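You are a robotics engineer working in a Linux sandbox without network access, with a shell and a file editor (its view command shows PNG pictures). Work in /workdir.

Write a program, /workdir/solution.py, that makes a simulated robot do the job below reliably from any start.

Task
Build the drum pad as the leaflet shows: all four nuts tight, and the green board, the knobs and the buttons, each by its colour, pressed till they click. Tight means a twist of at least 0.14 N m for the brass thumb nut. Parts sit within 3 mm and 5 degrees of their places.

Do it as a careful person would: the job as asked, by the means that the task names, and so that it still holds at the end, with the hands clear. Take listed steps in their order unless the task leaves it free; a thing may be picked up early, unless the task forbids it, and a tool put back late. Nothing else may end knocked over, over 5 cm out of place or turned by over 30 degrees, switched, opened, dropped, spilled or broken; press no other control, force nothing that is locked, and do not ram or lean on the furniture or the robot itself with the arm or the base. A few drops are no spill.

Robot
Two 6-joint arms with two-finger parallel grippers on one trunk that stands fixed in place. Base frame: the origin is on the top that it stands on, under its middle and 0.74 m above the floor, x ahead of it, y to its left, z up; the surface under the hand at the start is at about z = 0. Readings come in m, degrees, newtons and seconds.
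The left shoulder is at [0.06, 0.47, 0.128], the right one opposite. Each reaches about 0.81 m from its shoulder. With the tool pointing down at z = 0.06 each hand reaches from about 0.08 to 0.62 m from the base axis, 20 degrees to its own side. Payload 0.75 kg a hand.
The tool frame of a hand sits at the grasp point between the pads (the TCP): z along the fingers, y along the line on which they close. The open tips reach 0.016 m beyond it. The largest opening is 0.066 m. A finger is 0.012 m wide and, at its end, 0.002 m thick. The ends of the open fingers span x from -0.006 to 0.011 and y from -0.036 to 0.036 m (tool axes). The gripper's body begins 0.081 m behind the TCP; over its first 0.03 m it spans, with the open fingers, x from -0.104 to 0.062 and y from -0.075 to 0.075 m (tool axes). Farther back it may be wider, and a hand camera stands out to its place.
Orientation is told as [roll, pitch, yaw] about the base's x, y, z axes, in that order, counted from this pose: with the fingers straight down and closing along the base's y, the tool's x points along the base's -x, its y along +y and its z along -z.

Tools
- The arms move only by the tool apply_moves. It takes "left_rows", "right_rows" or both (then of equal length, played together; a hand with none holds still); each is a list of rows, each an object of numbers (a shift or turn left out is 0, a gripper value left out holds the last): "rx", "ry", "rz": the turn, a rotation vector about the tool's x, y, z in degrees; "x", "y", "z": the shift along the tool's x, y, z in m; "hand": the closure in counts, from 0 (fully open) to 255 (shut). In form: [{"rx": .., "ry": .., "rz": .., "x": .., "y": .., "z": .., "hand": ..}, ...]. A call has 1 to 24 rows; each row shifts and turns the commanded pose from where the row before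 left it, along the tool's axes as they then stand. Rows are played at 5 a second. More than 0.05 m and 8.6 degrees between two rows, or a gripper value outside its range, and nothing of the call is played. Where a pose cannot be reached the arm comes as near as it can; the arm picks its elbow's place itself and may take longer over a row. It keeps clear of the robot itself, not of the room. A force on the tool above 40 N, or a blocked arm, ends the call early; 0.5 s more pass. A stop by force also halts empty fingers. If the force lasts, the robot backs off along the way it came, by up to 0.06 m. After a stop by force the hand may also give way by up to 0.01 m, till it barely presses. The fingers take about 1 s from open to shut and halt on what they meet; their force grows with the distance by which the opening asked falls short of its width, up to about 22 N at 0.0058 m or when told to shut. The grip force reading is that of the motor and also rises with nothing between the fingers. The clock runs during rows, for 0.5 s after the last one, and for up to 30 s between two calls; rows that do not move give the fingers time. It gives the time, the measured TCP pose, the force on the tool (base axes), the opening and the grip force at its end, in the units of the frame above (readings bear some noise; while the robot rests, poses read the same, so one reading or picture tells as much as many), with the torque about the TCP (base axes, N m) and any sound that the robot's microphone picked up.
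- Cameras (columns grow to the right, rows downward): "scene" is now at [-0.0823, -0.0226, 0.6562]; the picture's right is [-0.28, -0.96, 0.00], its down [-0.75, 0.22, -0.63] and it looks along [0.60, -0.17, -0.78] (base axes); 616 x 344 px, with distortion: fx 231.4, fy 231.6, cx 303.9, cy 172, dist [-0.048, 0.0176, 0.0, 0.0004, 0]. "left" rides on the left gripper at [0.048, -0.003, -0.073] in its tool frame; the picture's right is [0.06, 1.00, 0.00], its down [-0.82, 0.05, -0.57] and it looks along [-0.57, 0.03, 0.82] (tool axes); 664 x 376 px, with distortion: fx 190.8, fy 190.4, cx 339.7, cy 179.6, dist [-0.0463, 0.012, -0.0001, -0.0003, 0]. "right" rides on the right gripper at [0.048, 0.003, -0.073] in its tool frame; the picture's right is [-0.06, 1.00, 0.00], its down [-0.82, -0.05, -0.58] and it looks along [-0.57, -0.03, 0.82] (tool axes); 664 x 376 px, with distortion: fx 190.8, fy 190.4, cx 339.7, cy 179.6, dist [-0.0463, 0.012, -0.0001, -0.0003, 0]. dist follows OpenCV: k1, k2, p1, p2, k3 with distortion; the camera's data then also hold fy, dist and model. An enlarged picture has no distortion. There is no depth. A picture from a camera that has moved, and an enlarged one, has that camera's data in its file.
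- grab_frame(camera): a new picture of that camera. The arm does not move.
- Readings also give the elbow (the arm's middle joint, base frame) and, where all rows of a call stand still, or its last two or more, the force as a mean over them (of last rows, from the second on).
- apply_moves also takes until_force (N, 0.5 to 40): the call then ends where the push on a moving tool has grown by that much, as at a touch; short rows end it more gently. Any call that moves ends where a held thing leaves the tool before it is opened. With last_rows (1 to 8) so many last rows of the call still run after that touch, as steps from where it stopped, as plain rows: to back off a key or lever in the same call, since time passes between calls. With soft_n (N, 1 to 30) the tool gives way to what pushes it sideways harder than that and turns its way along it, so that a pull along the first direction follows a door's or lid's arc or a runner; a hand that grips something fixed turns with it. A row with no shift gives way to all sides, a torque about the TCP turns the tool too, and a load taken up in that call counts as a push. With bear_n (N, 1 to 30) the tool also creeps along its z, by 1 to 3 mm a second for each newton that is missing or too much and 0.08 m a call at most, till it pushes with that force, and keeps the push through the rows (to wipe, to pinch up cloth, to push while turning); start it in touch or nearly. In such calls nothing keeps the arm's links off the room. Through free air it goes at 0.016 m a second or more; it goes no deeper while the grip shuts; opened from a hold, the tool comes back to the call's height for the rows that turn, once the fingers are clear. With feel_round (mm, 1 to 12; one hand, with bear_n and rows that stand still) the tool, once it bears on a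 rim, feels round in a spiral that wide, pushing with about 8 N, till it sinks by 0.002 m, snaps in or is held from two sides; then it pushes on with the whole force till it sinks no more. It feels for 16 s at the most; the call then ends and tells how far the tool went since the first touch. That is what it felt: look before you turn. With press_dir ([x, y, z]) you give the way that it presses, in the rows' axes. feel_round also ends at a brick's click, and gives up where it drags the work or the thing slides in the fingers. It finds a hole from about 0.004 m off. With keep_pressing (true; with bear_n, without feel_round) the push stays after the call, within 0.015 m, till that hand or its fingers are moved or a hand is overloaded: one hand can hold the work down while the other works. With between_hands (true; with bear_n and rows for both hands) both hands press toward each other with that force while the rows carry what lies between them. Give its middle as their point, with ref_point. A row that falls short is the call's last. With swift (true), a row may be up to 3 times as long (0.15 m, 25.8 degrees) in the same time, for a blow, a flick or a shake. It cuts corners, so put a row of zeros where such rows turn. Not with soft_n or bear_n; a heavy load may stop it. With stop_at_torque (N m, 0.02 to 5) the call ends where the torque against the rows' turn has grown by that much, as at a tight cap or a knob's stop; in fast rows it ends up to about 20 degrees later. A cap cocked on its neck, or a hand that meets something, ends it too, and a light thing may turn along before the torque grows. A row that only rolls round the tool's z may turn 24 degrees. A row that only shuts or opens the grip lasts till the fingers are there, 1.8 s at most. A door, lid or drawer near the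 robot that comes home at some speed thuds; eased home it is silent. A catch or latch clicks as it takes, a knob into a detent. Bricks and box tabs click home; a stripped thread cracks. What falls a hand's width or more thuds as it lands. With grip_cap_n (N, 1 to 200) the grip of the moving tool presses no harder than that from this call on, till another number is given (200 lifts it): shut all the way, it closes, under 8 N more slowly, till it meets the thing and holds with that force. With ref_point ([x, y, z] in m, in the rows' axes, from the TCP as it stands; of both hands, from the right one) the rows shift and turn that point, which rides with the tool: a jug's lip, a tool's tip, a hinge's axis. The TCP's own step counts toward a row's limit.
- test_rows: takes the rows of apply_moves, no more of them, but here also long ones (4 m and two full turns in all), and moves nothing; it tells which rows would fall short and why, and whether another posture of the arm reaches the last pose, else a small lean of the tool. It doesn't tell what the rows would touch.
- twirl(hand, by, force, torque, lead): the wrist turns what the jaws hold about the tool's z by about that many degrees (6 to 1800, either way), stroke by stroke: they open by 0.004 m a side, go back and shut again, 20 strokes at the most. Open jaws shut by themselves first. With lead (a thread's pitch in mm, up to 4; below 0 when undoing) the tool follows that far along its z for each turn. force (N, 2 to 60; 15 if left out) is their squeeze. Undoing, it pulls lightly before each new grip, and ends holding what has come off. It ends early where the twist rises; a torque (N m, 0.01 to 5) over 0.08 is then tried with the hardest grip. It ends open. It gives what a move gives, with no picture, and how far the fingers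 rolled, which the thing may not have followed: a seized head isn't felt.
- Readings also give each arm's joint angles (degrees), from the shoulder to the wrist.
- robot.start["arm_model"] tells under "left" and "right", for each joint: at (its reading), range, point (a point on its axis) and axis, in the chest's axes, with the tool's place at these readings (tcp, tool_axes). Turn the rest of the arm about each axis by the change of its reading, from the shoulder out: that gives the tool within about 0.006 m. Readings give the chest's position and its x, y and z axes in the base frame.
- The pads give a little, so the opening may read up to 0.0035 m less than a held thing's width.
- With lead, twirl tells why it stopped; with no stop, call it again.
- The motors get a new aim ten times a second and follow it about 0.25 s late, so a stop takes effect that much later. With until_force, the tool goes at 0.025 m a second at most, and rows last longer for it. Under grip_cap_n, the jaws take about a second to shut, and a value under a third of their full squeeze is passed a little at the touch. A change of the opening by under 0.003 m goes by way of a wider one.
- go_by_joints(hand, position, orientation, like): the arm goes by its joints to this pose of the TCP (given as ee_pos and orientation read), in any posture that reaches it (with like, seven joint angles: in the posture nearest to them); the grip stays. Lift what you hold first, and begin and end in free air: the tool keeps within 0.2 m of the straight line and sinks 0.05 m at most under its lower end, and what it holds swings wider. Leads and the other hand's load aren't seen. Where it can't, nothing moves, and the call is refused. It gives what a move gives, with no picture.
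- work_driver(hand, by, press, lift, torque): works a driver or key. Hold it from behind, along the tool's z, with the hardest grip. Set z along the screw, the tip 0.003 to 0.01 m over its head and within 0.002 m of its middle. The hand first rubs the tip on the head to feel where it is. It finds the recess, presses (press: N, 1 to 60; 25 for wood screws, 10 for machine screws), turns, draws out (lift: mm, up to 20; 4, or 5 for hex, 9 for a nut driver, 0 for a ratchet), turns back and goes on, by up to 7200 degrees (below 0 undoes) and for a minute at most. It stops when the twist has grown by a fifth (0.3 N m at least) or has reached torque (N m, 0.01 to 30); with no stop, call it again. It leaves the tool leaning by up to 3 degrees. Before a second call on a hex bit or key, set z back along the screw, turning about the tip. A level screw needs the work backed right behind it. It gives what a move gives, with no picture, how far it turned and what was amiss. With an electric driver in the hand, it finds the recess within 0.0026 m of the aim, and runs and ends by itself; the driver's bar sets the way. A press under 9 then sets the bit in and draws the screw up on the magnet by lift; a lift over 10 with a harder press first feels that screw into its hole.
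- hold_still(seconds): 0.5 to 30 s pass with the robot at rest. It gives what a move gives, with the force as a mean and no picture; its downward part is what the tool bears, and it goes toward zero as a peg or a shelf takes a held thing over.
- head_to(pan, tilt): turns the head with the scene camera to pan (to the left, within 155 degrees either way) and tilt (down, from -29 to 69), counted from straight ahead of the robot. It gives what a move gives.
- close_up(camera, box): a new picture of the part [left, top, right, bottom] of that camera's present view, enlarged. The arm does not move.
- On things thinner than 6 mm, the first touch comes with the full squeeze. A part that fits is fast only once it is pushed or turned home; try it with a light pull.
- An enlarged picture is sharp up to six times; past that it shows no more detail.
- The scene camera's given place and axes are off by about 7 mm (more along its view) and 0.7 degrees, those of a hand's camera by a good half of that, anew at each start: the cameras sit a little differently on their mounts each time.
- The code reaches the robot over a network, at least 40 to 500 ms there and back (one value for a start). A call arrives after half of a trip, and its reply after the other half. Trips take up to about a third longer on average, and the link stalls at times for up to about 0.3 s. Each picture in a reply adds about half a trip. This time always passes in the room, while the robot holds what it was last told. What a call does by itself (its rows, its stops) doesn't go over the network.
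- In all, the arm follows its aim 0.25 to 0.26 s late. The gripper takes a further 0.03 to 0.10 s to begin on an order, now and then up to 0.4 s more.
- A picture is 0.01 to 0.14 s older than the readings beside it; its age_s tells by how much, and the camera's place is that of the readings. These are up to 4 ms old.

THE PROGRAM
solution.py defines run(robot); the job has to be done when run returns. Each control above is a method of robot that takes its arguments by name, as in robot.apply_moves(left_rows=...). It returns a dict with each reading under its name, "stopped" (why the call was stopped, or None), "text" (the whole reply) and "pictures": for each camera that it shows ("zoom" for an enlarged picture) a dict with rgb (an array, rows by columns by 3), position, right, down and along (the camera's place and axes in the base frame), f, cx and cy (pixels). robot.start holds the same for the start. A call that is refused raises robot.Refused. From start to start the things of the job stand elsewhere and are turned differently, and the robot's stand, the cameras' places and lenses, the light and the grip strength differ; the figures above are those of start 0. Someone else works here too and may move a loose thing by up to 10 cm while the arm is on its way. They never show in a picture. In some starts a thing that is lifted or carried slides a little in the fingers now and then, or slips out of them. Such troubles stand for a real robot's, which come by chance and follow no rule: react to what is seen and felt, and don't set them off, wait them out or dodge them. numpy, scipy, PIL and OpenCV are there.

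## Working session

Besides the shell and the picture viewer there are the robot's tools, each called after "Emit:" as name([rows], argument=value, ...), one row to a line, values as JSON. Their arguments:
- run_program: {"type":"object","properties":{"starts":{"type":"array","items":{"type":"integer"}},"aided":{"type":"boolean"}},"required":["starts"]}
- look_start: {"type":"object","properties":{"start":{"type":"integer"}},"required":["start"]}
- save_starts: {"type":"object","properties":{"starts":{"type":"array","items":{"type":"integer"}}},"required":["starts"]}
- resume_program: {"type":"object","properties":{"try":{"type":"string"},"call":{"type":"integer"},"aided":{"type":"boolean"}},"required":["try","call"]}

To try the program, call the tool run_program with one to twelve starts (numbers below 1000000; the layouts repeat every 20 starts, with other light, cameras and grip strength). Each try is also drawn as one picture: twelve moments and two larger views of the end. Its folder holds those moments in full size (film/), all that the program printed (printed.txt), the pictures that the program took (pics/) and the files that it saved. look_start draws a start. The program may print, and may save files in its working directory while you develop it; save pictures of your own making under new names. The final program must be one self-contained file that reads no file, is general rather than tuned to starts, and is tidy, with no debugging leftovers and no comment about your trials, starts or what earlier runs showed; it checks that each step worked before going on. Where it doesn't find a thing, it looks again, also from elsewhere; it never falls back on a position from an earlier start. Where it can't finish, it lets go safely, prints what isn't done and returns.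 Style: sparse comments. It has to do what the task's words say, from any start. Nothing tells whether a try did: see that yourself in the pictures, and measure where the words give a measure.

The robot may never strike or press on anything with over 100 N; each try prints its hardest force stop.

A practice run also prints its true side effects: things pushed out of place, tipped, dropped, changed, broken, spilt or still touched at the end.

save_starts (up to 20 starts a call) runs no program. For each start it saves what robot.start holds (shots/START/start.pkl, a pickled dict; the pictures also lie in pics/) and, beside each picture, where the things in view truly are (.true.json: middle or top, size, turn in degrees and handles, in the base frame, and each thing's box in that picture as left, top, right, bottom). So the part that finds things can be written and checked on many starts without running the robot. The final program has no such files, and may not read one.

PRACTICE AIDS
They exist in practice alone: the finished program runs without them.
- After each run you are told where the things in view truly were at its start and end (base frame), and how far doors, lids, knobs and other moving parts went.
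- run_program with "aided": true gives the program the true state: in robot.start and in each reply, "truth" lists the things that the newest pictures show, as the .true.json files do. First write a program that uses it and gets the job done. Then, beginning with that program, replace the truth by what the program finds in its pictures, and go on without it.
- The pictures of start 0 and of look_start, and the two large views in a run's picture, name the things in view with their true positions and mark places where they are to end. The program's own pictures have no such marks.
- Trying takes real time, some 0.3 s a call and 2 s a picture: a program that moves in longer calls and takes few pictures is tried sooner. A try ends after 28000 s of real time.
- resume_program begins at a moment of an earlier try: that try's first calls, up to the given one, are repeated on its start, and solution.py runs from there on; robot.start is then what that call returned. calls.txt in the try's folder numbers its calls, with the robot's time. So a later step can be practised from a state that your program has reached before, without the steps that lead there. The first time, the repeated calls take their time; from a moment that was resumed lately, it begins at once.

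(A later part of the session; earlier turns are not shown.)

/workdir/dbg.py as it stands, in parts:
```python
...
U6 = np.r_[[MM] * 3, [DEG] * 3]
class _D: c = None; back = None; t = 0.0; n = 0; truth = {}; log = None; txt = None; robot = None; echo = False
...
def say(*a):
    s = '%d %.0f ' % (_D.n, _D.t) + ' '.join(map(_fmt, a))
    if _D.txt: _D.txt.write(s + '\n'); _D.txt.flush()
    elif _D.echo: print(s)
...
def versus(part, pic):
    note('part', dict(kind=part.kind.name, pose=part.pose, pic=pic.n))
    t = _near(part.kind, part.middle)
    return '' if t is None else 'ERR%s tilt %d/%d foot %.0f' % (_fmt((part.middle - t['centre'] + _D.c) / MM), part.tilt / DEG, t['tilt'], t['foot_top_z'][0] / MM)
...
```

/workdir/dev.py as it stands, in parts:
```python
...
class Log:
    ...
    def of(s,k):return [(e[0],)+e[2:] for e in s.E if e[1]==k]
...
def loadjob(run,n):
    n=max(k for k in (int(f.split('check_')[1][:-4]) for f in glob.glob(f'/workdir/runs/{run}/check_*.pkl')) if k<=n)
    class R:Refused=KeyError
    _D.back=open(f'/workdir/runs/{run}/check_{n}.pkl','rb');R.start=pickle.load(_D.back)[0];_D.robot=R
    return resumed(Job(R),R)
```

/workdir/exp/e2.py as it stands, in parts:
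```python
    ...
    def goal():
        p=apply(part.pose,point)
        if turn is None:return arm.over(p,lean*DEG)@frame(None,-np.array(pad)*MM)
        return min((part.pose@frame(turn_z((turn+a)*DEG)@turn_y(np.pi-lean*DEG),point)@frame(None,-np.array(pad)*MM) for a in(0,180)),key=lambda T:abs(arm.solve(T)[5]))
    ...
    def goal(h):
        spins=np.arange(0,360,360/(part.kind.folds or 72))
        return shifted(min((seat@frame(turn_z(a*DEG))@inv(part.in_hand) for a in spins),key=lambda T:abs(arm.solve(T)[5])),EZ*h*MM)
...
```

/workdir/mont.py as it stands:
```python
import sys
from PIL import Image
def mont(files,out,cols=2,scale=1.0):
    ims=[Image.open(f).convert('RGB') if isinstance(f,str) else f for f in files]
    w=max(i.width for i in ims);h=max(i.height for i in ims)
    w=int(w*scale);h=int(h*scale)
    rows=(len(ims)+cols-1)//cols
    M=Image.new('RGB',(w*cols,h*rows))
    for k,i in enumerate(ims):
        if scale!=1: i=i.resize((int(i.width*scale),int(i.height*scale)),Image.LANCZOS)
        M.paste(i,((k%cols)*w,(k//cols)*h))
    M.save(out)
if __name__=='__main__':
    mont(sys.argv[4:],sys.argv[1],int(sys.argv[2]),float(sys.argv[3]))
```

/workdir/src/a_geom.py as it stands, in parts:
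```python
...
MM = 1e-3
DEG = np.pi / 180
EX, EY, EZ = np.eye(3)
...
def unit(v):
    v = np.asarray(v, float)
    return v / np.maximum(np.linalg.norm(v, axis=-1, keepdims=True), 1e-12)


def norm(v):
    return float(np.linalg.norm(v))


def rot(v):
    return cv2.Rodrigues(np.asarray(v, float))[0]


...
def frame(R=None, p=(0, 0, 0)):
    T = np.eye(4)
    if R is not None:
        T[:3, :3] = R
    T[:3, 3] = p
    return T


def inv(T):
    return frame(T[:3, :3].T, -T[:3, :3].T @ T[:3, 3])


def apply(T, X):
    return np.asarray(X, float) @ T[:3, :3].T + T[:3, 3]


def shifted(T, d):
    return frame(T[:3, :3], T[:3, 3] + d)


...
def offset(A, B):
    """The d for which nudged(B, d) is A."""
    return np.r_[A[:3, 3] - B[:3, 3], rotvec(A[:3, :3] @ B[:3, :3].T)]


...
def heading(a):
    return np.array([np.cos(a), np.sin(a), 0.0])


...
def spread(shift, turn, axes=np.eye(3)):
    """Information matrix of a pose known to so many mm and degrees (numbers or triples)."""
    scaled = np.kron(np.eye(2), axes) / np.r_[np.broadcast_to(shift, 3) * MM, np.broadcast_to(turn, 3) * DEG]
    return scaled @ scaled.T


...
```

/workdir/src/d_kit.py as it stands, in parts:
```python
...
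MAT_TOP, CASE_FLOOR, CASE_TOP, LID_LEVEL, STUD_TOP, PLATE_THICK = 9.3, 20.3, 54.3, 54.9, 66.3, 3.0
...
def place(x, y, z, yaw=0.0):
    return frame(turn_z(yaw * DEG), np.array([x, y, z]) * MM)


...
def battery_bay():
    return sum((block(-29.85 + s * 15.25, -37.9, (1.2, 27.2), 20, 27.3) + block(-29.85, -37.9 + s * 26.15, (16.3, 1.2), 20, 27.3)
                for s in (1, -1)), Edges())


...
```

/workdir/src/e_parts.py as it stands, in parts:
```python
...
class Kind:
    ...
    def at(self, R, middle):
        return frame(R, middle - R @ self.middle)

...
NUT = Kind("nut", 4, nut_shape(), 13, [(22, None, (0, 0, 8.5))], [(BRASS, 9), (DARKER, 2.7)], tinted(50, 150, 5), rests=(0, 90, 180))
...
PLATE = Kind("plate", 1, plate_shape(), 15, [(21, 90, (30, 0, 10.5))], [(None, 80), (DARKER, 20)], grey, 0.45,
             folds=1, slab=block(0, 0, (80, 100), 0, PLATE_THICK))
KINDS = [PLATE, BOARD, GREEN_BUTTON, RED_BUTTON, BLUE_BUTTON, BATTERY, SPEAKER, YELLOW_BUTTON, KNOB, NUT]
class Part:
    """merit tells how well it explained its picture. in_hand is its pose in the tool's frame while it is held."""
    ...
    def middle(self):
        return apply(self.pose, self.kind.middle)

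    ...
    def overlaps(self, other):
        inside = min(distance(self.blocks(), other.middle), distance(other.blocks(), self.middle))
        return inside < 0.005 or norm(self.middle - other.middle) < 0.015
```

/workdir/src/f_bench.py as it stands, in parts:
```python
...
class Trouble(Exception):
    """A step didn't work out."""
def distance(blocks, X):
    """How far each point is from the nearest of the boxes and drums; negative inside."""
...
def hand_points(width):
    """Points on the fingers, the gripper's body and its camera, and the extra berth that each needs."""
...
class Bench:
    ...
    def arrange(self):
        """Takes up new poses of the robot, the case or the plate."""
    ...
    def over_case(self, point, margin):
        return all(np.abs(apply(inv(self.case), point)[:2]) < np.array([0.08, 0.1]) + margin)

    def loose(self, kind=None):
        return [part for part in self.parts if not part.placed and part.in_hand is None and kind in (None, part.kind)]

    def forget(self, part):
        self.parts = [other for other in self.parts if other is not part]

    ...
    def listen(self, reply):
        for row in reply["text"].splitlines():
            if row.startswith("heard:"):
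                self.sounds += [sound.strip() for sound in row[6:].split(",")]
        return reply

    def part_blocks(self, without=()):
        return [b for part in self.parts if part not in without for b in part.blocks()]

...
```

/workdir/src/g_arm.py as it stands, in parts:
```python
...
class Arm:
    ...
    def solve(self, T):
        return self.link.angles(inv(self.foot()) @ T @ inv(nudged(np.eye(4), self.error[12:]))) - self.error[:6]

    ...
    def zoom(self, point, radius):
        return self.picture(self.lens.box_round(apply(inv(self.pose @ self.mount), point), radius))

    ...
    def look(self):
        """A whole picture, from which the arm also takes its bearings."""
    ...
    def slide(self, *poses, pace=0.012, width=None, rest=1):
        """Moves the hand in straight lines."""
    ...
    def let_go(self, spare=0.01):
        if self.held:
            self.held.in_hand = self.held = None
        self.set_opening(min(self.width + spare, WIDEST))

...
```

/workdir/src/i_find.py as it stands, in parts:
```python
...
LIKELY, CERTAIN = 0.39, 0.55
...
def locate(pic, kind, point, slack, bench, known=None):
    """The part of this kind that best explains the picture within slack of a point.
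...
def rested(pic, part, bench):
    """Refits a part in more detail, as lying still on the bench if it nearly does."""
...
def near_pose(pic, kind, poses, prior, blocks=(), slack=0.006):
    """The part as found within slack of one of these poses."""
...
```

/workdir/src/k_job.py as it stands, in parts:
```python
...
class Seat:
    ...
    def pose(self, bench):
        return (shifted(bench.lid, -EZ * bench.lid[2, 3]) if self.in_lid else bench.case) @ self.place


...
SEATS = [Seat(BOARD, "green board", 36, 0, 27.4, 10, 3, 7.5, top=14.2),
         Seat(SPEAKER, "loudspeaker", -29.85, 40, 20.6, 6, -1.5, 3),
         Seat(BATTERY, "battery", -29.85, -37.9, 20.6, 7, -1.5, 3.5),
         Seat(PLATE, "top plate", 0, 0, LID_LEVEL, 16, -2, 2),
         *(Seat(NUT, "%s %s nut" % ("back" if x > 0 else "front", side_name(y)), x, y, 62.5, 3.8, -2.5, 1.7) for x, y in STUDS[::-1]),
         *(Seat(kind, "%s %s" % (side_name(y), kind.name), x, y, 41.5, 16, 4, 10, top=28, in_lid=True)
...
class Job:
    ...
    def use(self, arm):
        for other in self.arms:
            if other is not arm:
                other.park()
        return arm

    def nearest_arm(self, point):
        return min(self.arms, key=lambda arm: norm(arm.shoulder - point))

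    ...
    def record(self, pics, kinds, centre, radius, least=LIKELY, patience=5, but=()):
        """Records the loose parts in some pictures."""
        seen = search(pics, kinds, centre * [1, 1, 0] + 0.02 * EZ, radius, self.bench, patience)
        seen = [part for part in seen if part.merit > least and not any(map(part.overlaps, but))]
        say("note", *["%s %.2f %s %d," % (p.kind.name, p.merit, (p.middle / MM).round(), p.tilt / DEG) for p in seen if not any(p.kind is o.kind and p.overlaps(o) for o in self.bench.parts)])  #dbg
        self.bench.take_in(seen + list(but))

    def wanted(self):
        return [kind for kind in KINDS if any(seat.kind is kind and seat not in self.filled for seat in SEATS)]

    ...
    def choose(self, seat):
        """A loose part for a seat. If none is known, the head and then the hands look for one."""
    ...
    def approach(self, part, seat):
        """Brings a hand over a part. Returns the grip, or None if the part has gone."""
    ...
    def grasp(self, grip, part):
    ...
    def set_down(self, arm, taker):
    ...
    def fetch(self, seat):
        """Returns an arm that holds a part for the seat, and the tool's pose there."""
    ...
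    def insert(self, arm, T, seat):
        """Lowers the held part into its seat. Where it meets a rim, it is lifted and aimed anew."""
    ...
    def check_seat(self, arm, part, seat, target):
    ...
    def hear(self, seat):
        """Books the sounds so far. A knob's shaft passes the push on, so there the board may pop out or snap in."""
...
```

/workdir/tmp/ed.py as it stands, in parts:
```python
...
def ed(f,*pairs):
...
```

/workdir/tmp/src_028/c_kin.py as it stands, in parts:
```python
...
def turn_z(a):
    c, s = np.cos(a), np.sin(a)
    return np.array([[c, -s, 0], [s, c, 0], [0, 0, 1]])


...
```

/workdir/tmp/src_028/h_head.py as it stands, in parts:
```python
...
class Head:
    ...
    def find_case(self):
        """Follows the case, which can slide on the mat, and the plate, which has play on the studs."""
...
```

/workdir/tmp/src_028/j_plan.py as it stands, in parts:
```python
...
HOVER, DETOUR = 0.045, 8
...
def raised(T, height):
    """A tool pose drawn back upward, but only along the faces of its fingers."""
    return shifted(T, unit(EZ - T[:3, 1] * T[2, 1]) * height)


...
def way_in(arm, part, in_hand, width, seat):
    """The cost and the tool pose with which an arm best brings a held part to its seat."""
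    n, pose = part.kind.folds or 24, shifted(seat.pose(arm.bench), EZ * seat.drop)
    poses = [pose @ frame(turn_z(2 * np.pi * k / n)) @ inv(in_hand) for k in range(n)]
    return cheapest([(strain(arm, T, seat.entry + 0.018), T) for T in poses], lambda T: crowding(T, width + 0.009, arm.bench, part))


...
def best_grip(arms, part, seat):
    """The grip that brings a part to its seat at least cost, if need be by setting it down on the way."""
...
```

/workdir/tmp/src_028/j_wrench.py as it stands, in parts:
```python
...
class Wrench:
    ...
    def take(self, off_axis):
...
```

View /workdir/tmp/a.png

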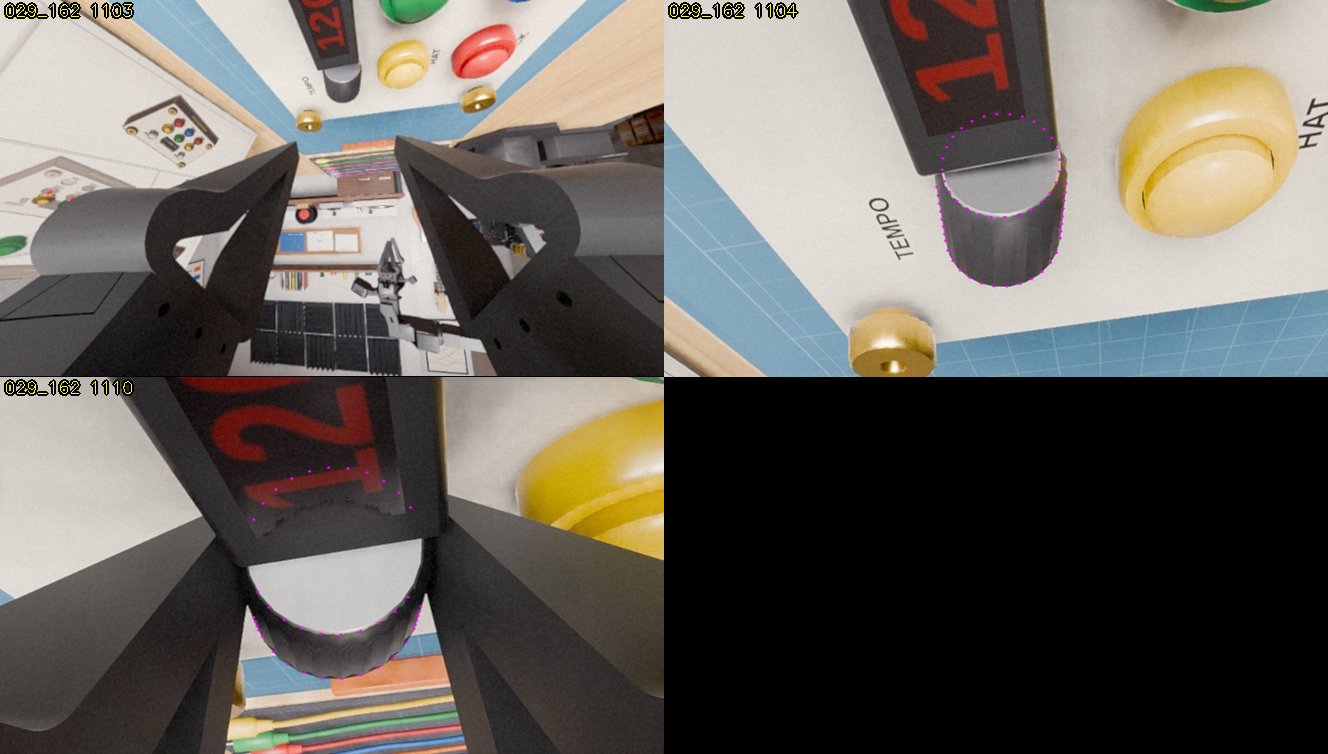

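```bash
cd /workdir; cp -r src tmp/src_029; cat tmp/ed.py; cd tmp; cat > q2.py <<'E'
from ed import ed
ed('k_job',
'''        return (shifted(bench.lid, -EZ * bench.lid[2, 3]) if self.in_lid else bench.case) @ self.place
''',
'''        return (shifted(bench.lid, -EZ * bench.lid[2, 3]) if self.in_lid else bench.case) @ self.place

    def poses(self, bench):
        n = self.kind.folds or 24
        return [self.pose(bench) @ frame(turn_z(2 * np.pi * k / n)) for k in range(n)]

    def inspect(self, pic, part, target, bench):
        """The part as a picture shows it near a target in this seat, and whether it sits well."""
        kind = part.kind
        tipped = [kind.at(rot(heading(a * DEG) * 0.004 / kind.radius) @ target[:3, :3], apply(target, kind.middle + 0.003 * EZ))
                  for a in (0, 90, 180, 270)]
        cover = [] if kind is PLATE else bench.walls + bench.part_blocks([part]) + battery_bay().at(bench.case).blocks
        level, askew = (near_pose(pic, kind, poses, spread(3, 4), cover) for poses in ([target], tipped))
        seen = askew if askew.merit > level.merit + 0.04 else level
        d = offset(seen.pose, target)
        say("seated", level.merit, askew.merit, d / U6, versus(seen, pic))  #dbg
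        most_tilt = 10 if self.snaps or kind is NUT else 1.5 if kind is PLATE else 6
        return seen, norm(d[:2]) < 0.0035 and d[2] < 0.8 * self.within + MM and seen.tilt < most_tilt * DEG
''',
'''        seen = [part for part in seen if part.merit > least and not any(map(part.overlaps, but))]
''',
'''        seen = [part for part in seen if part.merit > least and not any(
            part.overlaps(old) for old in self.bench.loose() if old in but or old.kind is not part.kind and old.merit > part.merit)]
''',
('''        """Takes a close look at a part''','''    # Picking up and setting down.'''),
'''        """Takes a close look at a part and at what lies round it. Tells whether it is there to be taken."""
        bench, kind = self.bench, part.kind
        whole = arm.look()
        pic = arm.zoom(part.middle, kind.radius + 0.018)
        seen = locate(pic, kind, part.middle, 0.016, bench, part)
        if seen.merit > (0.48 if kind.folds else LIKELY):
            part.pose, part.examined = rested(pic, seen, bench).pose, True
            self.record([whole], [k for k in self.wanted() if k is not PLATE], part.middle, 0.075, CERTAIN, 0, [part])
            self.check_seats(pic, part)
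        else:
            bench.discount(part)
            self.record([whole], [kind], part.middle, 0.16, 0.48)
        say("examine", kind.name, seen.merit, part.middle / MM, part.tilt / DEG, versus(part, pic), whole.sure)  #dbg
        return part in bench.loose()

    def check_seats(self, pic, part):
        """Notes it if a loose part has landed in a seat, be it the right one or one of another colour."""
        for seat in SEATS:
            target = max(seat.poses(self.bench), key=lambda T: T[:3, 0] @ part.pose[:3, 0])
            if seat not in self.filled and seat.kind.radius == part.kind.radius and norm((part.middle - target[:3, 3])[:2]) < 0.005:
                seen, sits = seat.inspect(pic, part, target, self.bench)
                if sits and seen.merit > 0.45:
                    part.pose = seen.pose
                    if seat.kind is part.kind:
                        self.book(seat, part, target)

    def book(self, seat, part, target):
        self.filled[seat], part.placed, part.pose = part, True, target
        if part.kind is PLATE:
            self.bench.forget(part)
            self.bench.lid = target
            self.bench.arrange()
            self.use(None)
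            self.head.find_case()

''',
'''Returns the grip, or None if the part has gone."""''','''Returns the grip, or None if there is nothing to take."""''',
'''        arm.slide(raised(arm.pose, 0.04))
''',
'''        arm.slide(raised(arm.pose, 0.04))
        if arm.pose[2, 3] < T[2, 3] + 0.015:
            arm.let_go()
            raise Trouble("the %s doesn't come free" % part.kind.name)
''',
('''    def fetch(self, seat):''','''    # Fitting a part.'''),
'''    def bring(self, seat):
        """Takes a part to a seat. It is set down on the way if it has to be righted or to change hands."""
        part = None
        for _ in range(10):
            if part not in self.bench.loose():
                part = self.choose(seat)
            part.failures += 1
            grip = self.approach(part, seat)
            if grip:
                self.grasp(grip, part)
                cost, T = way_in(grip.arm, part, part.in_hand, grip.width, seat)
                say("way in", cost, T is not None and grip.arm.solve(T) / DEG)  #dbg
                if cost < DETOUR + 2:
                    self.insert(grip.arm, T, seat)
                else:
                    self.set_down(grip.arm, self.nearest_arm(seat.place[:3, 3]))
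            if seat in self.filled:
                return
        raise Trouble("the %s couldn't be taken the right way up" % seat.kind.name)

''',
'''            above = part.pose[2, 3] - goal[2]
            if height <= seat.drop and above < seat.within:
                return True
            if above > height + 0.0045:
''',
'''            off = part.pose[:3, 3] - goal
            if height <= seat.drop and off[2] < seat.within:
                return norm(off[:2]) < 0.0027
            if off[2] > height + 0.0045:
''',
('''        self.check_seat(arm, part, seat, target)''','''    def hear(self, seat):'''),
'''        seen, sits = seat.inspect(arm.zoom(part.middle, part.kind.radius + 0.012), part, target, self.bench)
        self.hear(seat)
        if not (seat in self.clicked or sits and seen.merit > 0.3):
            part.pose, part.examined = seen.pose if seen.merit > 0.5 else part.pose, False
            raise Trouble("the %s isn't in its place" % seat.label)
        self.book(seat, part, target)

''',
'''            self.insert(*self.fetch(seat), seat)''','''            self.bring(seat)''')
ed('j_plan',
'''    n, pose = part.kind.folds or 24, shifted(seat.pose(arm.bench), EZ * seat.drop)
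    poses = [pose @ frame(turn_z(2 * np.pi * k / n)) @ inv(in_hand) for k in range(n)]
''',
'''    poses = [shifted(pose, EZ * seat.drop) @ inv(in_hand) for pose in seat.poses(arm.bench)]
''',
'''        if onward[grip.key] == np.inf:
''',
'''        if onward[grip.key] == np.inf or distance(bench.walls, apply(grip.pose, hand_points(grip.width - 0.003)[0])).min() < 0:
''')
ed('i_find',
'''    steps = np.linspace(-9, 5, 71)[:, None] * MM * unit(part.middle - pic.cam[:3, 3])
''',
'''    steps = np.linspace(-2.5 if bench.over_case(part.middle, 0) else -9, 5, 71)[:, None] * MM * unit(part.middle - pic.cam[:3, 3])
''')
ed('g_arm',
'''            lost, self.held = self.held, None
            self.bench.forget(lost)
''',
'''            lost, self.held = self.held, None
            self.bench.lose(lost)
''')
ed('f_bench',
'''    def discount(self, part):''',
'''    def lose(self, part):
        """A part that fell is first sought right under where it was missed."""
        foot = np.r_[part.middle[:2], self.level(part.middle)]
        part.pose, part.in_hand, part.examined = frame(part.pose[:3, :3], foot), None, False

    def discount(self, part):''',
('''        """Adds parts that were just seen''','''    def listen(self'''),
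'''        """Adds parts that were just seen, and drops the records that they outdate. Those on the case wait for a close look."""
        self.parts = [old for old in self.parts if old not in self.loose() or not any(map(old.overlaps, seen))]
        for kind in {part.kind for part in seen}:
            new = [part.middle for part in seen if part.kind is kind]
            stale = [old for old in self.loose(kind) if not self.over_case(old.middle, 0)]
            room = kind.count - len(new) - sum(part.kind is kind and part not in self.loose() for part in self.parts)
            for old in sorted(stale, key=lambda old: -np.linalg.norm(new - old.middle, axis=1).min())[max(room, 0):]:
                self.forget(old)
        self.parts += seen

''')
E
python3 q2.py; cd ..; sed -n '/def examine/,/def check_seats/p' src/k_job.py | head -8;  grep -n "# Picking\|# Fitting\|def hear\|def listen" src/*.py
```

```text
import glob
def ed(f,*pairs):
    p=glob.glob('/workdir/src/%s*.py'%f);assert len(p)==1,p;s=open(p[0]).read()
    for a,b in zip(pairs[::2],pairs[1::2]):
        if isinstance(a,tuple):
            assert s.count(a[0])==1,(f,a[0],s.count(a[0]));i=s.index(a[0]);j=s.index(a[1],i) if a[1] else len(s);s=s[:i]+b+s[j:]
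        else:
            assert s.count(a)==1,(f,a,s.count(a));s=s.replace(a,b)
    open(p[0],'w').write(s)
    def examine(self, arm, part):
        """Takes a close look at a part and at what lies round it. Tells whether it is there to be taken."""
        bench, kind = self.bench, part.kind
        whole = arm.look()
        pic = arm.zoom(part.middle, kind.radius + 0.018)
        seen = locate(pic, kind, part.middle, 0.016, bench, part)
        if seen.merit > (0.48 if kind.folds else LIKELY):
            part.pose, part.examined = rested(pic, seen, bench).pose, True
src/f_bench.py:111:    def listen(self, reply):
src/k_job.py:154:    # Picking up and setting down.
src/k_job.py:245:    # Fitting a part.
src/k_job.py:301:    def hear(self, seat):
```

```bash
cd /workdir/tmp; cat > q3.py <<'E'
from ed import ed
ed('f_bench','''np.r_[part.middle[:2], self.level(part.middle)]''','''np.r_[part.middle[:2], max(self.level(part.middle), CASE_TOP * MM * self.over_case(part.middle, 0))]''')
E
python3 q3.py; cat > q4.py <<'E'
"""re-run examine offline for all examines over the case"""
import sys,re;sys.path.insert(0,'/workdir')
import dev
from dev import *
for f in sorted(glob.glob('/workdir/runs/%s_start*/say.txt'%sys.argv[1])):
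    run=f.split('/')[-2];L=None;seenat=[]
    for l in open(f):
        m=re.match(r'(\d+) \d+ examine (.*?) ([\d.]+) \[(.*?)\] ([\d.]+) (.*)',l)
        if not m: continue
        n=int(m[1]);p=np.array(m[4].split(),float)
        if abs(p[0])>80 or abs(p[1])>100: continue
        if sum(norm(p-o)<4 for o in seenat)>=3: continue
        seenat.append(p)
        L=L or Log(run);job=loadjob(run,n);job.bench.arrange();kind=[k for k in KINDS if k.name==m[2]][0]
        pose=[v['pose'] for k,v in L.of('part') if k==n][0];part=Part(kind,pose);b=job.bench;b.strayed=kind
        b.parts=[q for q in b.parts if q.in_hand is None and not(q.kind is kind and not q.placed and b.over_case(q.middle,0))]+[part]
        pic=L.pic(n);pic.height_doubt=0.8*MM;dev._D.truth=pic.truth;dev._D.c=L.c
        seen=locate(pic,kind,part.middle,0.016,b,part)
        if seen.merit>LIKELY:
            part.pose=rested(pic,seen,b).pose;job.book=lambda s,p,t:(print('   BOOK',s.label),setattr(p,'pose',t))
            dev._D.echo=True;job.check_seats(pic,part);dev._D.echo=False
        print(run,n,kind.name,'%.2f'%seen.merit,(part.middle/MM).round(),versus(part,pic),'| was',m[3],m[6][:36])
E
python3 q4.py 029 2>&1 | cut -c1-170
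```

```text
0 0 seated 0.75 0.62 [0.6 0.8 0.1 -0.9 0.4 -0.2] ERR[0.4 -0.3 -0.3] tilt 0/0 foot 21
   BOOK loudspeaker
Traceback (most recent call last):
  File "/workdir/tmp/q4.py", line 21, in <module>
    dev._D.echo=True;job.check_seats(pic,part);dev._D.echo=False
                     ~~~~~~~~~~~~~~~^^^^^^^^^^
  File "/workdir/src/k_job.py", line 137, in check_seats
    target = max(seat.poses(self.bench), key=lambda T: T[:3, 0] @ part.pose[:3, 0])
                 ~~~~~~~~~~^^^^^^^^^^^^
  File "/workdir/src/k_job.py", line 19, in poses
    return [self.pose(bench) @ frame(turn_z(2 * np.pi * k / n)) for k in range(n)]
            ~~~~~~~~~^^^^^^^
  File "/workdir/src/k_job.py", line 15, in pose
    return (shifted(bench.lid, -EZ * bench.lid[2, 3]) if self.in_lid else bench.case) @ self.place
                                     ~~~~~~~~~^^^^^^
TypeError: 'NoneType' object is not subscriptable
```

```bash
cd /workdir/tmp; cat > q3.py <<'E'
from ed import ed
ed('k_job','''        for seat in SEATS:
            target = max(seat.poses(self.bench), key=lambda T: T[:3, 0] @ part.pose[:3, 0])
            if seat not in self.filled and seat.kind.radius == part.kind.radius and norm((part.middle - target[:3, 3])[:2]) < 0.005:
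''','''        for seat in [seat for seat in SEATS if seat.kind.radius == part.kind.radius and seat not in self.filled]:
            target = max(seat.poses(self.bench), key=lambda T: T[:3, 0] @ part.pose[:3, 0])
            if norm((part.middle - target[:3, 3])[:2]) < 0.005:
''')
E
python3 q3.py; python3 q4.py 029 2>&1 | cut -c1-170
```

```text
0 0 seated 0.75 0.62 [0.6 0.8 0.1 -0.9 0.4 -0.2] ERR[0.4 -0.3 -0.3] tilt 0/0 foot 21
   BOOK loudspeaker
029_start162 134 speaker 0.69 [-30.  40.  29.] ERR[-0.2 -1.2 -0.4] tilt 0/0 foot 21 | was 0.69 ERR[0.5 -0.3 -0.4] tilt 0/0 foot 21 
029_start162 728 yellow button 0.64 [-14.  47.  73.] ERR[-4.7 2.4 7.5] tilt 150/33 foot 43 | was 0.63 ERR[-4.9 2.4 7.7] tilt 151/33 foot 4
029_start162 731 yellow button 0.58 [-12.  46.  72.] ERR[-3.5 1.0 6.3] tilt 168/33 foot 43 | was 0.56 ERR[-3.2 1.6 6.2] tilt 169/33 foot 4
029_start162 958 blue button 0.61 [-55.   4.  74.] ERR[-4.2 2.6 7.6] tilt 150/32 foot 43 | was 0.60 ERR[-4.3 2.6 7.7] tilt 151/32 foot 4
029_start162 961 blue button 0.58 [-55.   2.  73.] ERR[-3.7 1.3 6.9] tilt 163/32 foot 43 | was 0.58 ERR[-3.7 1.7 6.9] tilt 163/32 foot 4
029_start162 964 blue button 0.62 [-54.   3.  72.] ERR[-3.1 1.5 6.4] tilt 169/32 foot 43 | was 0.62 ERR[-3.0 1.5 6.1] tilt 169/32 foot 4
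029_start162 1097 knob 0.54 [27. 38. 72.] ERR[-1.4 0.8 3.3] tilt 90/90 foot 56 | was 0.51 ERR[-1.8 1.2 4.1] tilt 89/90 foot 56
029_start162 1100 knob 0.49 [29. 37. 68.] ERR[0.5 -0.2 -1.2] tilt 89/90 foot 56 | was 0.63 ERR[0.4 -1.6 -1.3] tilt 89/90 foot 5
029_start162 1104 knob 0.70 [28. 37. 68.] ERR[-0.0 -0.1 -1.1] tilt 90/90 foot 56 | was 0.69 ERR[-0.1 -0.2 -1.0] tilt 90/90 foot 
029_start162 1165 knob 0.00 [ 7. 65. 57.] ERR[-29.1 -8.3 38.6] tilt 175/180 foot 9 | was 0.00 ERR[-29.1 -8.3 38.6] tilt 175/180 fo
029_start162 1168 knob 0.22 [35. 52. 74.] ERR[-0.8 -20.9 55.9] tilt 0/180 foot 9 | was 0.22 ERR[-0.8 -20.9 55.9] tilt 0/180 foot
029_start162 1205 knob 0.52 [ -7. -70.  69.] ERR[10.6 72.3 0.2] tilt 110/90 foot 54 | was 0.54 ERR[10.5 72.3 0.3] tilt 110/90 foot 
029_start162 1208 knob 0.58 [ -8. -73.  74.] ERR[10.3 69.2 5.2] tilt 113/90 foot 54 | was 0.58 ERR[10.7 71.6 0.3] tilt 113/90 foot 
029_start172 202 nut 0.20 [ -9. -44.  66.] ERR[104.0 65.8 49.7] tilt 164/0 foot 9 | was 0.20 ERR[104.0 65.8 49.7] tilt 164/0 foot
029_start172 913 blue button 0.57 [-43.  -2.  63.] ERR[0.8 -1.2 -2.9] tilt 42/41 foot 44 | was 0.57 ERR[0.8 -1.3 -3.1] tilt 42/41 foot 4
0 0 seated 0.24 0.29 [4.7 -2.8 4.2 0.5 11.3 0.1] ERR[3.6 -2.0 -6.5] tilt 11/41 foot 44
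029_start172 916 blue button 0.68 [-44.  -1.  66.] ERR[0.2 -0.2 -0.1] tilt 40/41 foot 44 | was 0.69 ERR[0.2 -0.5 8.6] tilt 37/41 foot 44
0 0 seated 0.25 0.25 [-0.8 4.6 -0.7 0.8 -2.5 0.1] ERR[-5.3 4.3 -11.3] tilt 2/38 foot 43
029_start172 932 blue button 0.64 [-44.  -0.  66.] ERR[0.5 -0.0 -0.2] tilt 36/38 foot 43 | was 0.64 ERR[0.5 -0.0 -0.2] tilt 36/38 foot 4
0 0 seated 0.22 0.32 [2.8 0.0 5.4 -0.7 17.9 0.6] ERR[3.2 0.1 -5.8] tilt 17/38 foot 43
029_start172 935 blue button 0.66 [-44.   0.  66.] ERR[0.1 0.3 0.4] tilt 37/38 foot 43 | was 0.67 ERR[0.1 0.0 8.8] tilt 34/38 foot 43 
0 0 seated 0.31 0.38 [0.1 -1.3 8.7 -3.0 20.2 0.5] ERR[1.0 -0.7 -2.7] tilt 20/31 foot 44
029_start172 950 blue button 0.66 [-44.   0.  65.] ERR[-0.1 0.1 -0.7] tilt 30/31 foot 44 | was 0.66 ERR[-0.1 0.2 -0.6] tilt 29/31 foot 4
0 0 seated 0.20 0.39 [2.0 2.4 8.1 2.4 15.4 -0.7] ERR[1.8 1.7 -2.9] tilt 15/31 foot 44
029_start172 953 blue button 0.66 [-44.   1.  66.] ERR[-0.4 0.7 0.4] tilt 29/31 foot 44 | was 0.66 ERR[-1.0 0.3 8.7] tilt 29/31 foot 44
029_start173 318 nut 0.01 [-9. 43. 63.] ERR[48.9 -31.3 -5.9] tilt 13/90 foot 54 | was 0.01 ERR[48.9 -31.3 -5.9] tilt 13/90 foot
0 0 seated 0.57 0.53 [1.3 1.8 4.9 -6.5 -8.6 0.1] ERR[-1.3 4.6 0.7] tilt 10/44 foot 59
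029_start173 353 nut 0.67 [-63.  83.  72.] ERR[1.0 0.1 -1.3] tilt 41/44 foot 59 | was 0.67 ERR[1.1 0.1 -1.2] tilt 42/44 foot 59
0 0 seated 0.35 0.55 [1.0 -0.8 5.0 -20.9 -7.7 1.3] ERR[-1.5 3.5 0.5] tilt 22/44 foot 59
029_start173 356 nut 0.68 [-63.  83.  72.] ERR[0.9 0.4 -0.6] tilt 44/44 foot 59 | was 0.68 ERR[0.9 0.4 -0.6] tilt 44/44 foot 59
029_start173 456 nut 0.04 [-9. -1. 63.] ERR[41.1 -59.8 -5.9] tilt 13/90 foot 55 | was 0.04 ERR[41.1 -59.8 -5.9] tilt 13/90 foot
029_start173 605 nut 0.66 [-51.  59.  69.] ERR[0.5 -0.3 -0.3] tilt 90/93 foot 55 | was 0.67 ERR[0.5 -0.3 -0.3] tilt 90/93 foot 5
029_start173 608 nut 0.56 [-50.  58.  68.] ERR[0.8 -0.6 -0.8] tilt 90/93 foot 55 | was 0.51 ERR[1.0 -0.0 -5.3] tilt 89/93 foot 5
0 0 seated 0.18 0.27 [-6.0 6.3 2.1 14.3 0.9 0.3] ERR[-7.2 2.9 -11.8] tilt 14/69 foot 45
029_start173 760 yellow button 0.59 [-45.  42.  66.] ERR[-0.3 -0.7 -2.6] tilt 77/69 foot 45 | was 0.60 ERR[-1.0 1.7 2.5] tilt 77/69 foot 45
0 0 seated 0.13 0.21 [0.1 -2.8 4.2 1.1 -12.6 0.2] ERR[-4.4 -3.1 -9.6] tilt 12/69 foot 45
029_start173 763 yellow button 0.54 [-46.  43.  67.] ERR[-0.8 0.2 -1.6] tilt 63/69 foot 45 | was 0.54 ERR[-0.9 1.1 4.0] tilt 64/69 foot 45
029_start173 1115 knob 0.38 [ 75. -13.  61.] ERR[2.5 -2.8 -7.6] tilt 89/90 foot 55 | was 0.45 ERR[2.5 -2.8 -7.6] tilt 89/90 foot 5
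029_start173 1140 knob 0.30 [31. 16. 67.] ERR[-4.6 -35.7 -0.8] tilt 89/0 foot 60 | was 0.47 ERR[-4.6 -35.7 -0.8] tilt 89/0 foot 
029_start173 1143 knob 0.07 [31. 16. 67.] ERR[-4.6 -35.7 -0.8] tilt 89/0 foot 60 | was 0.07 ERR[-4.6 -35.7 -0.8] tilt 89/0 foot 
029_start173 1187 knob 0.45 [ 75. -14.  60.] ERR[2.9 -3.8 -9.4] tilt 89/90 foot 55 | was 0.43 ERR[2.9 -3.8 -9.5] tilt 89/90 foot 5
029_start173 1212 knob 0.18 [32. 17. 66.] ERR[-3.9 -35.1 -1.9] tilt 89/0 foot 60 | was 0.48 ERR[-3.9 -35.1 -1.9] tilt 89/0 foot 
029_start173 1228 knob 0.35 [ 31. -17.  69.] ERR[-40.6 -4.8 -0.3] tilt 129/90 foot 54 | was 0.35 ERR[-40.6 -4.8 -0.3] tilt 129/90 foo
029_start173 1269 knob 0.49 [ 75. -14.  62.] ERR[2.9 -2.2 -7.5] tilt 90/90 foot 54 | was 0.46 ERR[3.0 -2.2 -7.7] tilt 90/90 foot 5
029_start173 1272 knob 0.65 [ 72. -12.  68.] ERR[-0.2 0.4 -1.0] tilt 89/90 foot 54 | was 0.65 ERR[-0.2 0.4 -1.1] tilt 89/90 foot 5
029_start173 1276 knob 0.56 [ 72. -12.  67.] ERR[-0.2 0.1 -1.5] tilt 89/90 foot 54 | was 0.56 ERR[-0.2 0.1 -1.2] tilt 89/90 foot 5
029_start173 1279 knob 0.59 [ 73. -11.  67.] ERR[1.4 0.7 -1.9] tilt 90/90 foot 54 | was 0.59 ERR[0.6 0.6 -1.1] tilt 90/90 foot 54
0 0 seated 0.54 0.45 [-1.0 1.3 0.4 0.3 0.4 -0.3] ERR[-0.6 0.2 0.4] tilt 0/0 foot 63
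   BOOK back left nut
029_start174 227 nut 0.59 [64. 85. 69.] ERR[0.4 -1.1 0.0] tilt 0/0 foot 63 | was 0.59 ERR[1.9 -1.2 -3.1] tilt 20/0 foot 63
0 0 seated 0.56 0.42 [1.0 0.6 -1.9 0.2 -2.0 -0.1] ERR[1.1 -0.5 -1.9] tilt 2/0 foot 63
   BOOK back left nut
029_start174 230 nut 0.61 [64. 85. 69.] ERR[0.4 -1.1 0.0] tilt 0/0 foot 63 | was 0.63 ERR[2.8 -1.4 -4.3] tilt 0/0 foot 63 
0 0 seated 0.59 0.53 [1.7 -0.8 0.2 -0.9 -1.5 0.2] ERR[0.6 -0.5 -1.3] tilt 1/0 foot 43
   BOOK middle green button
029_start174 776 green button 0.59 [-6.  0. 55.] ERR[-0.7 0.1 -1.5] tilt 0/0 foot 43 | was 0.58 ERR[-0.4 1.3 7.8] tilt 155/0 foot 43
0 0 seated 0.62 0.55 [1.7 -1.0 0.0 -0.8 -1.6 0.0] ERR[0.6 -0.7 -1.5] tilt 1/0 foot 43
   BOOK middle green button
029_start174 802 green button 0.60 [-6.  0. 55.] ERR[-0.7 0.1 -1.5] tilt 0/0 foot 43 | was 0.60 ERR[-0.4 0.7 6.8] tilt 155/0 foot 43
0 0 seated 0.62 0.51 [1.7 -0.5 0.1 -0.6 -1.5 0.1] ERR[0.6 -0.2 -1.4] tilt 1/0 foot 43
   BOOK middle green button
029_start174 865 green button 0.60 [-6.  0. 55.] ERR[-0.7 0.1 -1.5] tilt 0/0 foot 43 | was 0.58 ERR[-0.8 2.2 8.9] tilt 154/0 foot 43
029_start175 750 green button 0.60 [-56. -81.  84.] ERR[-0.2 0.5 -1.2] tilt 0/0 foot 71 | was 0.60 ERR[-0.2 0.5 -1.0] tilt 0/0 foot 71 
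029_start175 1090 knob 0.45 [24. 37. 68.] ERR[0.6 0.3 -0.4] tilt 90/90 foot 53 | was 0.46 ERR[0.6 0.2 -0.5] tilt 90/90 foot 53
029_start175 1093 knob 0.52 [23. 37. 68.] ERR[-0.4 0.4 -0.3] tilt 89/90 foot 53 | was 0.61 ERR[-0.4 0.4 -0.3] tilt 89/90 foot 5
029_start175 1464 knob 0.39 [ 29. -16.  69.] ERR[-5.9 -67.7 0.8] tilt 90/0 foot 60 | was 0.42 ERR[-4.4 -67.5 0.3] tilt 106/0 foot 
029_start175 1467 knob 0.49 [ 30. -18.  69.] ERR[-4.7 -69.6 0.8] tilt 89/0 foot 60 | was 0.44 ERR[-4.8 -69.6 0.9] tilt 89/0 foot 6
029_start175 1470 knob 0.08 [ 30. -18.  69.] ERR[-4.8 -69.6 0.9] tilt 89/0 foot 60 | was 0.01 ERR[-4.8 -69.6 0.9] tilt 89/0 foot 6
029_start175 1632 knob 0.33 [34. -5. 76.] ERR[-1.4 -56.6 8.5] tilt 157/0 foot 60 | was 0.33 ERR[-1.4 -56.6 8.5] tilt 157/0 foot 
029_start175 1659 knob 0.40 [31. 16. 68.] ERR[-3.7 -36.0 -0.3] tilt 89/0 foot 60 | was 0.47 ERR[-4.0 -35.8 0.3] tilt 89/0 foot 6
029_start175 1663 knob 0.55 [30. 12. 69.] ERR[-5.1 -40.3 1.0] tilt 133/0 foot 60 | was 0.43 ERR[-5.1 -39.6 0.8] tilt 134/0 foot 
029_start175 1666 knob 0.42 [30. 12. 72.] ERR[-5.2 -40.5 4.5] tilt 127/0 foot 60 | was 0.58 ERR[-5.2 -39.8 3.5] tilt 133/0 foot 
0 0 seated 0.63 0.51 [1.0 -0.3 0.1 -0.4 -1.0 0.4] ERR[0.5 0.3 -1.4] tilt 1/0 foot 43
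   BOOK middle green button
029_start176 722 green button 0.60 [-6. -1. 55.] ERR[-0.2 0.4 -1.5] tilt 0/0 foot 43 | was 0.58 ERR[-0.3 1.6 6.6] tilt 157/0 foot 43
0 0 seated 0.61 0.51 [1.2 -0.7 0.2 -0.5 -1.2 0.4] ERR[0.7 -0.1 -1.3] tilt 1/0 foot 43
   BOOK middle green button
029_start176 748 green button 0.59 [-6. -1. 55.] ERR[-0.2 0.4 -1.5] tilt 0/0 foot 43 | was 0.58 ERR[-0.0 1.2 6.7] tilt 157/0 foot 43
0 0 seated 0.63 0.52 [1.1 -0.4 0.2 -0.4 -1.1 0.2] ERR[0.6 0.1 -1.3] tilt 1/0 foot 43
   BOOK middle green button
029_start176 809 green button 0.61 [-6. -1. 55.] ERR[-0.2 0.4 -1.5] tilt 0/0 foot 43 | was 0.61 ERR[-0.1 1.4 6.8] tilt 157/0 foot 43
0 0 seated 0.55 0.41 [0.3 0.2 0.3 -0.7 -0.3 -0.1] ERR[-0.5 -0.2 0.3] tilt 0/0 foot 63
   BOOK back right nut
029_start177 558 nut 0.62 [ 64. -84.  69.] ERR[-0.7 -0.5 0.0] tilt 0/0 foot 63 | was 0.61 ERR[2.1 1.7 -3.5] tilt 16/0 foot 63 
0 0 seated 0.58 0.37 [1.6 1.4 -1.1 0.9 -1.3 0.2] ERR[0.7 0.8 -1.1] tilt 1/0 foot 63
   BOOK back right nut
029_start177 561 nut 0.64 [ 64. -84.  69.] ERR[-0.7 -0.5 0.0] tilt 0/0 foot 63 | was 0.63 ERR[2.7 2.0 -4.5] tilt 0/0 foot 63 T
029_start178 163 nut 0.04 [-9. 44. 65.] ERR[187.4 -28.3 58.4] tilt 166/0 foot 0 | was 0.04 ERR[187.4 -28.3 58.4] tilt 166/0 foo
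0 0 seated 0.63 0.50 [1.4 -0.8 -0.2 -1.3 -0.8 0.5] ERR[0.8 -1.0 -1.7] tilt 1/0 foot 43
   BOOK middle blue button
029_start179 941 blue button 0.58 [-49.   0.  55.] ERR[-0.4 -0.5 -1.5] tilt 0/0 foot 43 | was 0.57 ERR[0.0 0.6 6.1] tilt 154/0 foot 43 
0 0 seated 0.63 0.50 [1.4 -1.1 -0.6 -1.6 -1.1 0.7] ERR[0.7 -1.2 -2.1] tilt 1/0 foot 43
   BOOK middle blue button
029_start179 967 blue button 0.58 [-49.   0.  55.] ERR[-0.4 -0.5 -1.5] tilt 0/0 foot 43 | was 0.57 ERR[-0.7 1.7 9.1] tilt 154/0 foot 43
0 0 seated 0.61 0.56 [0.6 1.0 0.4 2.5 -0.9 0.2] ERR[0.0 -0.2 -1.1] tilt 2/0 foot 43
   BOOK middle blue button
029_start179 971 blue button 0.59 [-49.   0.  55.] ERR[-0.4 -0.5 -1.5] tilt 0/0 foot 43 | was 0.58 ERR[-0.1 -0.4 9.3] tilt 179/0 foot 4
0 0 seated 0.69 0.68 [1.1 0.6 0.4 -0.4 0.1 0.2] ERR[0.8 -0.5 -0.0] tilt 0/0 foot 21
   BOOK loudspeaker
029_start181 102 speaker 0.68 [-30.  40.  29.] ERR[-0.3 -1.2 -0.4] tilt 0/0 foot 21 | was 0.69 ERR[0.9 -0.6 -0.3] tilt 0/0 foot 21 
029_start181 212 nut 0.71 [44. 88. 62.] ERR[1.2 -1.1 -2.5] tilt 0/0 foot 58 | was 0.71 ERR[0.2 -0.2 -0.5] tilt 0/0 foot 58 
029_start181 696 yellow button 0.69 [-30.  -3.  72.] ERR[-0.3 0.3 -0.4] tilt 0/0 foot 58 | was 0.68 ERR[0.2 -0.5 -2.3] tilt 0/0 foot 58 
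0 0 seated 0.62 0.53 [1.1 -0.5 0.8 -0.3 -0.9 0.5] ERR[0.3 0.4 -0.7] tilt 0/0 foot 43
   BOOK middle green button
029_start181 750 green button 0.62 [-6. -0. 55.] ERR[-0.6 0.8 -1.5] tilt 0/0 foot 43 | was 0.62 ERR[-0.6 1.8 7.9] tilt 156/0 foot 43
0 0 seated 0.64 0.55 [1.2 -0.6 1.1 -0.2 -0.9 0.3] ERR[0.3 0.3 -0.4] tilt 0/0 foot 43
   BOOK middle green button
029_start181 776 green button 0.63 [-6. -0. 55.] ERR[-0.6 0.8 -1.5] tilt 0/0 foot 43 | was 0.63 ERR[-0.5 1.6 7.8] tilt 156/0 foot 43
0 0 seated 0.62 0.52 [1.3 -1.0 0.4 -0.6 -1.1 0.5] ERR[0.5 0.0 -1.1] tilt 1/0 foot 43
   BOOK middle green button
029_start181 826 green button 0.62 [-6. -0. 55.] ERR[-0.6 0.8 -1.5] tilt 0/0 foot 43 | was 0.63 ERR[-0.5 1.6 7.5] tilt 155/0 foot 43
0 0 seated 0.62 0.47 [0.4 0.3 0.6 -0.1 -1.0 0.0] ERR[-0.3 0.2 0.6] tilt 0/0 foot 63
   BOOK back left nut
029_start183 170 nut 0.69 [64. 85. 69.] ERR[-0.5 -0.2 0.0] tilt 0/0 foot 63 | was 0.69 ERR[2.5 -1.7 -4.5] tilt 0/0 foot 63 
029_start183 592 nut 0.06 [78. 81. 62.] ERR[17.1 -6.7 -2.5] tilt 92/0 foot 58 | was 0.18 ERR[17.1 -6.7 -2.5] tilt 92/0 foot 5
```

```bash
cd /workdir/tmp; sed -n '/def plate_shape/,/^$/p' ../src/d_kit.py; grep -n "def traced" -A32 ../src/b_edges.py; cat > q3.py <<'E'
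from ed import ed
ed('j_plan','''            staged = DETOUR + cost if tilt < max(part.tilt - 20 * DEG, 10 * DEG) else np.inf
''','''            staged = cost + DETOUR * (1 if tilt < max(part.tilt - 20 * DEG, 10 * DEG) else 4)
''')
E
python3 q3.py; cat > q5.py <<'E'
import sys,re,time;sys.path.insert(0,'/workdir')
import dev
from dev import *
for a in sys.argv[1:]:
    run,n=a.split(':');run=run.replace('_','_start');n=int(n)
    L=Log(run);job=loadjob(run,n);b=job.bench;b.arrange()
    v=[v for k,v in L.of('part') if k==n][0];kind=[k for k in KINDS if k.name==v['kind']][0];part=Part(kind,v['pose'])
    b.parts=[q for q in b.parts if q.in_hand is None and not(q.kind is kind and not q.placed)]+[part]
    seat=[s for s in SEATS if s not in job.filled][0]
    print(a,part.middle/MM,part.pose[:3,2]);dev._D.echo=True;t=time.time();best_grip(job.arms,part,seat);print(time.time()-t)
E
python3 q5.py 029_173:1272 029_177:805; grep "examine knob" ../runs/029_start175/say.txt | sed -n '8,12p' | cut -c1-120
```

```text
def plate_shape():
    e = oblong(30, 0, 10.46, 25.44, 15.1, DARKER) + oblong(30, 0, 10.46, 25.44, PLATE_THICK, DARKER, up=-1)
    for z, up in ((PLATE_THICK, 1), (0, -1)):
        e += oblong(0, 0, 80, 100, z, LIGHTER, up=up, trim=6, step=4)
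        for holes, radius, n in ((STUDS, 3.13, 12), (SHAFTS, 4.2, 12), (BUTTON_HOLES, 12.0, 28)):
            for x, y in holes:
                e += ring(x, y, radius, z, LIGHTER, up, -1, n)
    return e + block(30, 0, (10.46, 25.44), PLATE_THICK, 15.1)

117:def traced(pic, shape, T):
118-    """A shape at pose T in the camera's frame: its points, their pixels and inward normals, tones, weights."""
119-    rows = shape.seen_from(inv(T)[:3, 3])
120-    X = apply(T, rows[:, :3])
121-    uv = pic.project(X)
122-    keep = (X[:, 2] > 0.02) & (np.abs(X[:, :2]).max(1) < 2.3 * X[:, 2]) & pic.shows(uv)
123-    rows, X, uv = rows[keep], X[keep], uv[keep]
124-    slope = np.stack([(pic.project(X + 1e-5 * e) - uv) / 1e-5 for e in np.eye(3)], -1)
125-    along = unit(np.einsum("nij,nj->ni", slope, rows[:, 3:6] @ T[:3, :3].T))
126-    normal = along[:, ::-1] * [1, -1]
127-    inward = np.einsum("nij,nj->ni", slope, rows[:, 6:9] @ T[:3, :3].T)
128-    normal *= np.where((normal * inward).sum(1) < 0, -1, 1)[:, None]
129-    return X, uv, normal, np.einsum("ni,nij->nj", normal, slope), rows[:, 9:12], rows[:, 12]
130-
131-
132-def edge_strength(pic, uv, normal, tone, steps, blur=1.0):
133-    """The colour step across each point's edge, at the given distances along its normal."""
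134-    along = normal[:, ::-1] * [1, -1]
135-    at = uv[:, None] + normal[:, None] * steps[None, :, None]
136-    side = np.array([-1.0, 0, 1.0])[:, None, None, None] * blur * along[None, :, None]
137-    half = blur * normal[None, :, None]
138-    step = (sample(pic.lab, at + side + half) - sample(pic.lab, at + side - half)).mean(0)
139-    signed = np.einsum("nsc,nc->ns", step, tone)
140-    strength = np.where(tone.any(1)[:, None], signed, np.linalg.norm(step, axis=2))
141-    return np.maximum(strength, 0) * pic.shows(at, 1)
142-
143-
144-def nearest_edges(pic, uv, normal, tone, reach):
145-    """For each point the distance to the picture's best edge near it, and how distinct that is."""
146-    pitch = max(0.5, reach / 10)
147-    steps = np.arange(-np.ceil(reach / pitch) - 1, np.ceil(reach / pitch) + 2) * pitch
148-    g = edge_strength(pic, uv, normal, tone, steps, max(1.0, pitch * 0.7))
149-    mid = g[:, 1:-1]
029_173:1272 [ 71.81 -11.59  67.95] [ 1.   -0.02  0.  ]
0 0 grip knob 17.58 ('left', 0, 70, np.float64(-0.0), np.float64(13.5), 0.012) [-39.5 58.6 37.7 -30.7 86.5 -36.8]
1.3203470706939697
029_177:805 [  65.65 -118.62   23.11] [0.12 0.97 0.2 ]
0 0 grip yellow button 41.69 ('right', 0, 105, np.float64(0.0), np.float64(38.9), 0.012) [36.1 40.2 79.1 26.2 41.8 -65.1]
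0.8362276554107666
1220 1720 examine knob 0.64 [-139.5 147.1 19.3] 89.98 ERR[-0.5 0.1 0.3] tilt 89/90 foot 6 True
1224 1729 examine knob 0.61 [-139.5 147.6 19.3] 89.98 ERR[-0.5 0.6 0.3] tilt 89/90 foot 6 True
1336 1873 examine knob 0.62 [132.4 207.5 17.8] 179.99 ERR[0.4 0.5 -0.2] tilt 179/180 foot 9 True
1339 1879 examine knob 0.39 [132.4 207.5 17.8] 179.99 ERR[0.4 0.5 -0.2] tilt 179/180 foot 9 True
1342 1887 examine knob 0.77 [-74.5 -213.8 17.8] 0.04 ERR[0.5 0.2 -0.2] tilt 0/0 foot 9 True
```

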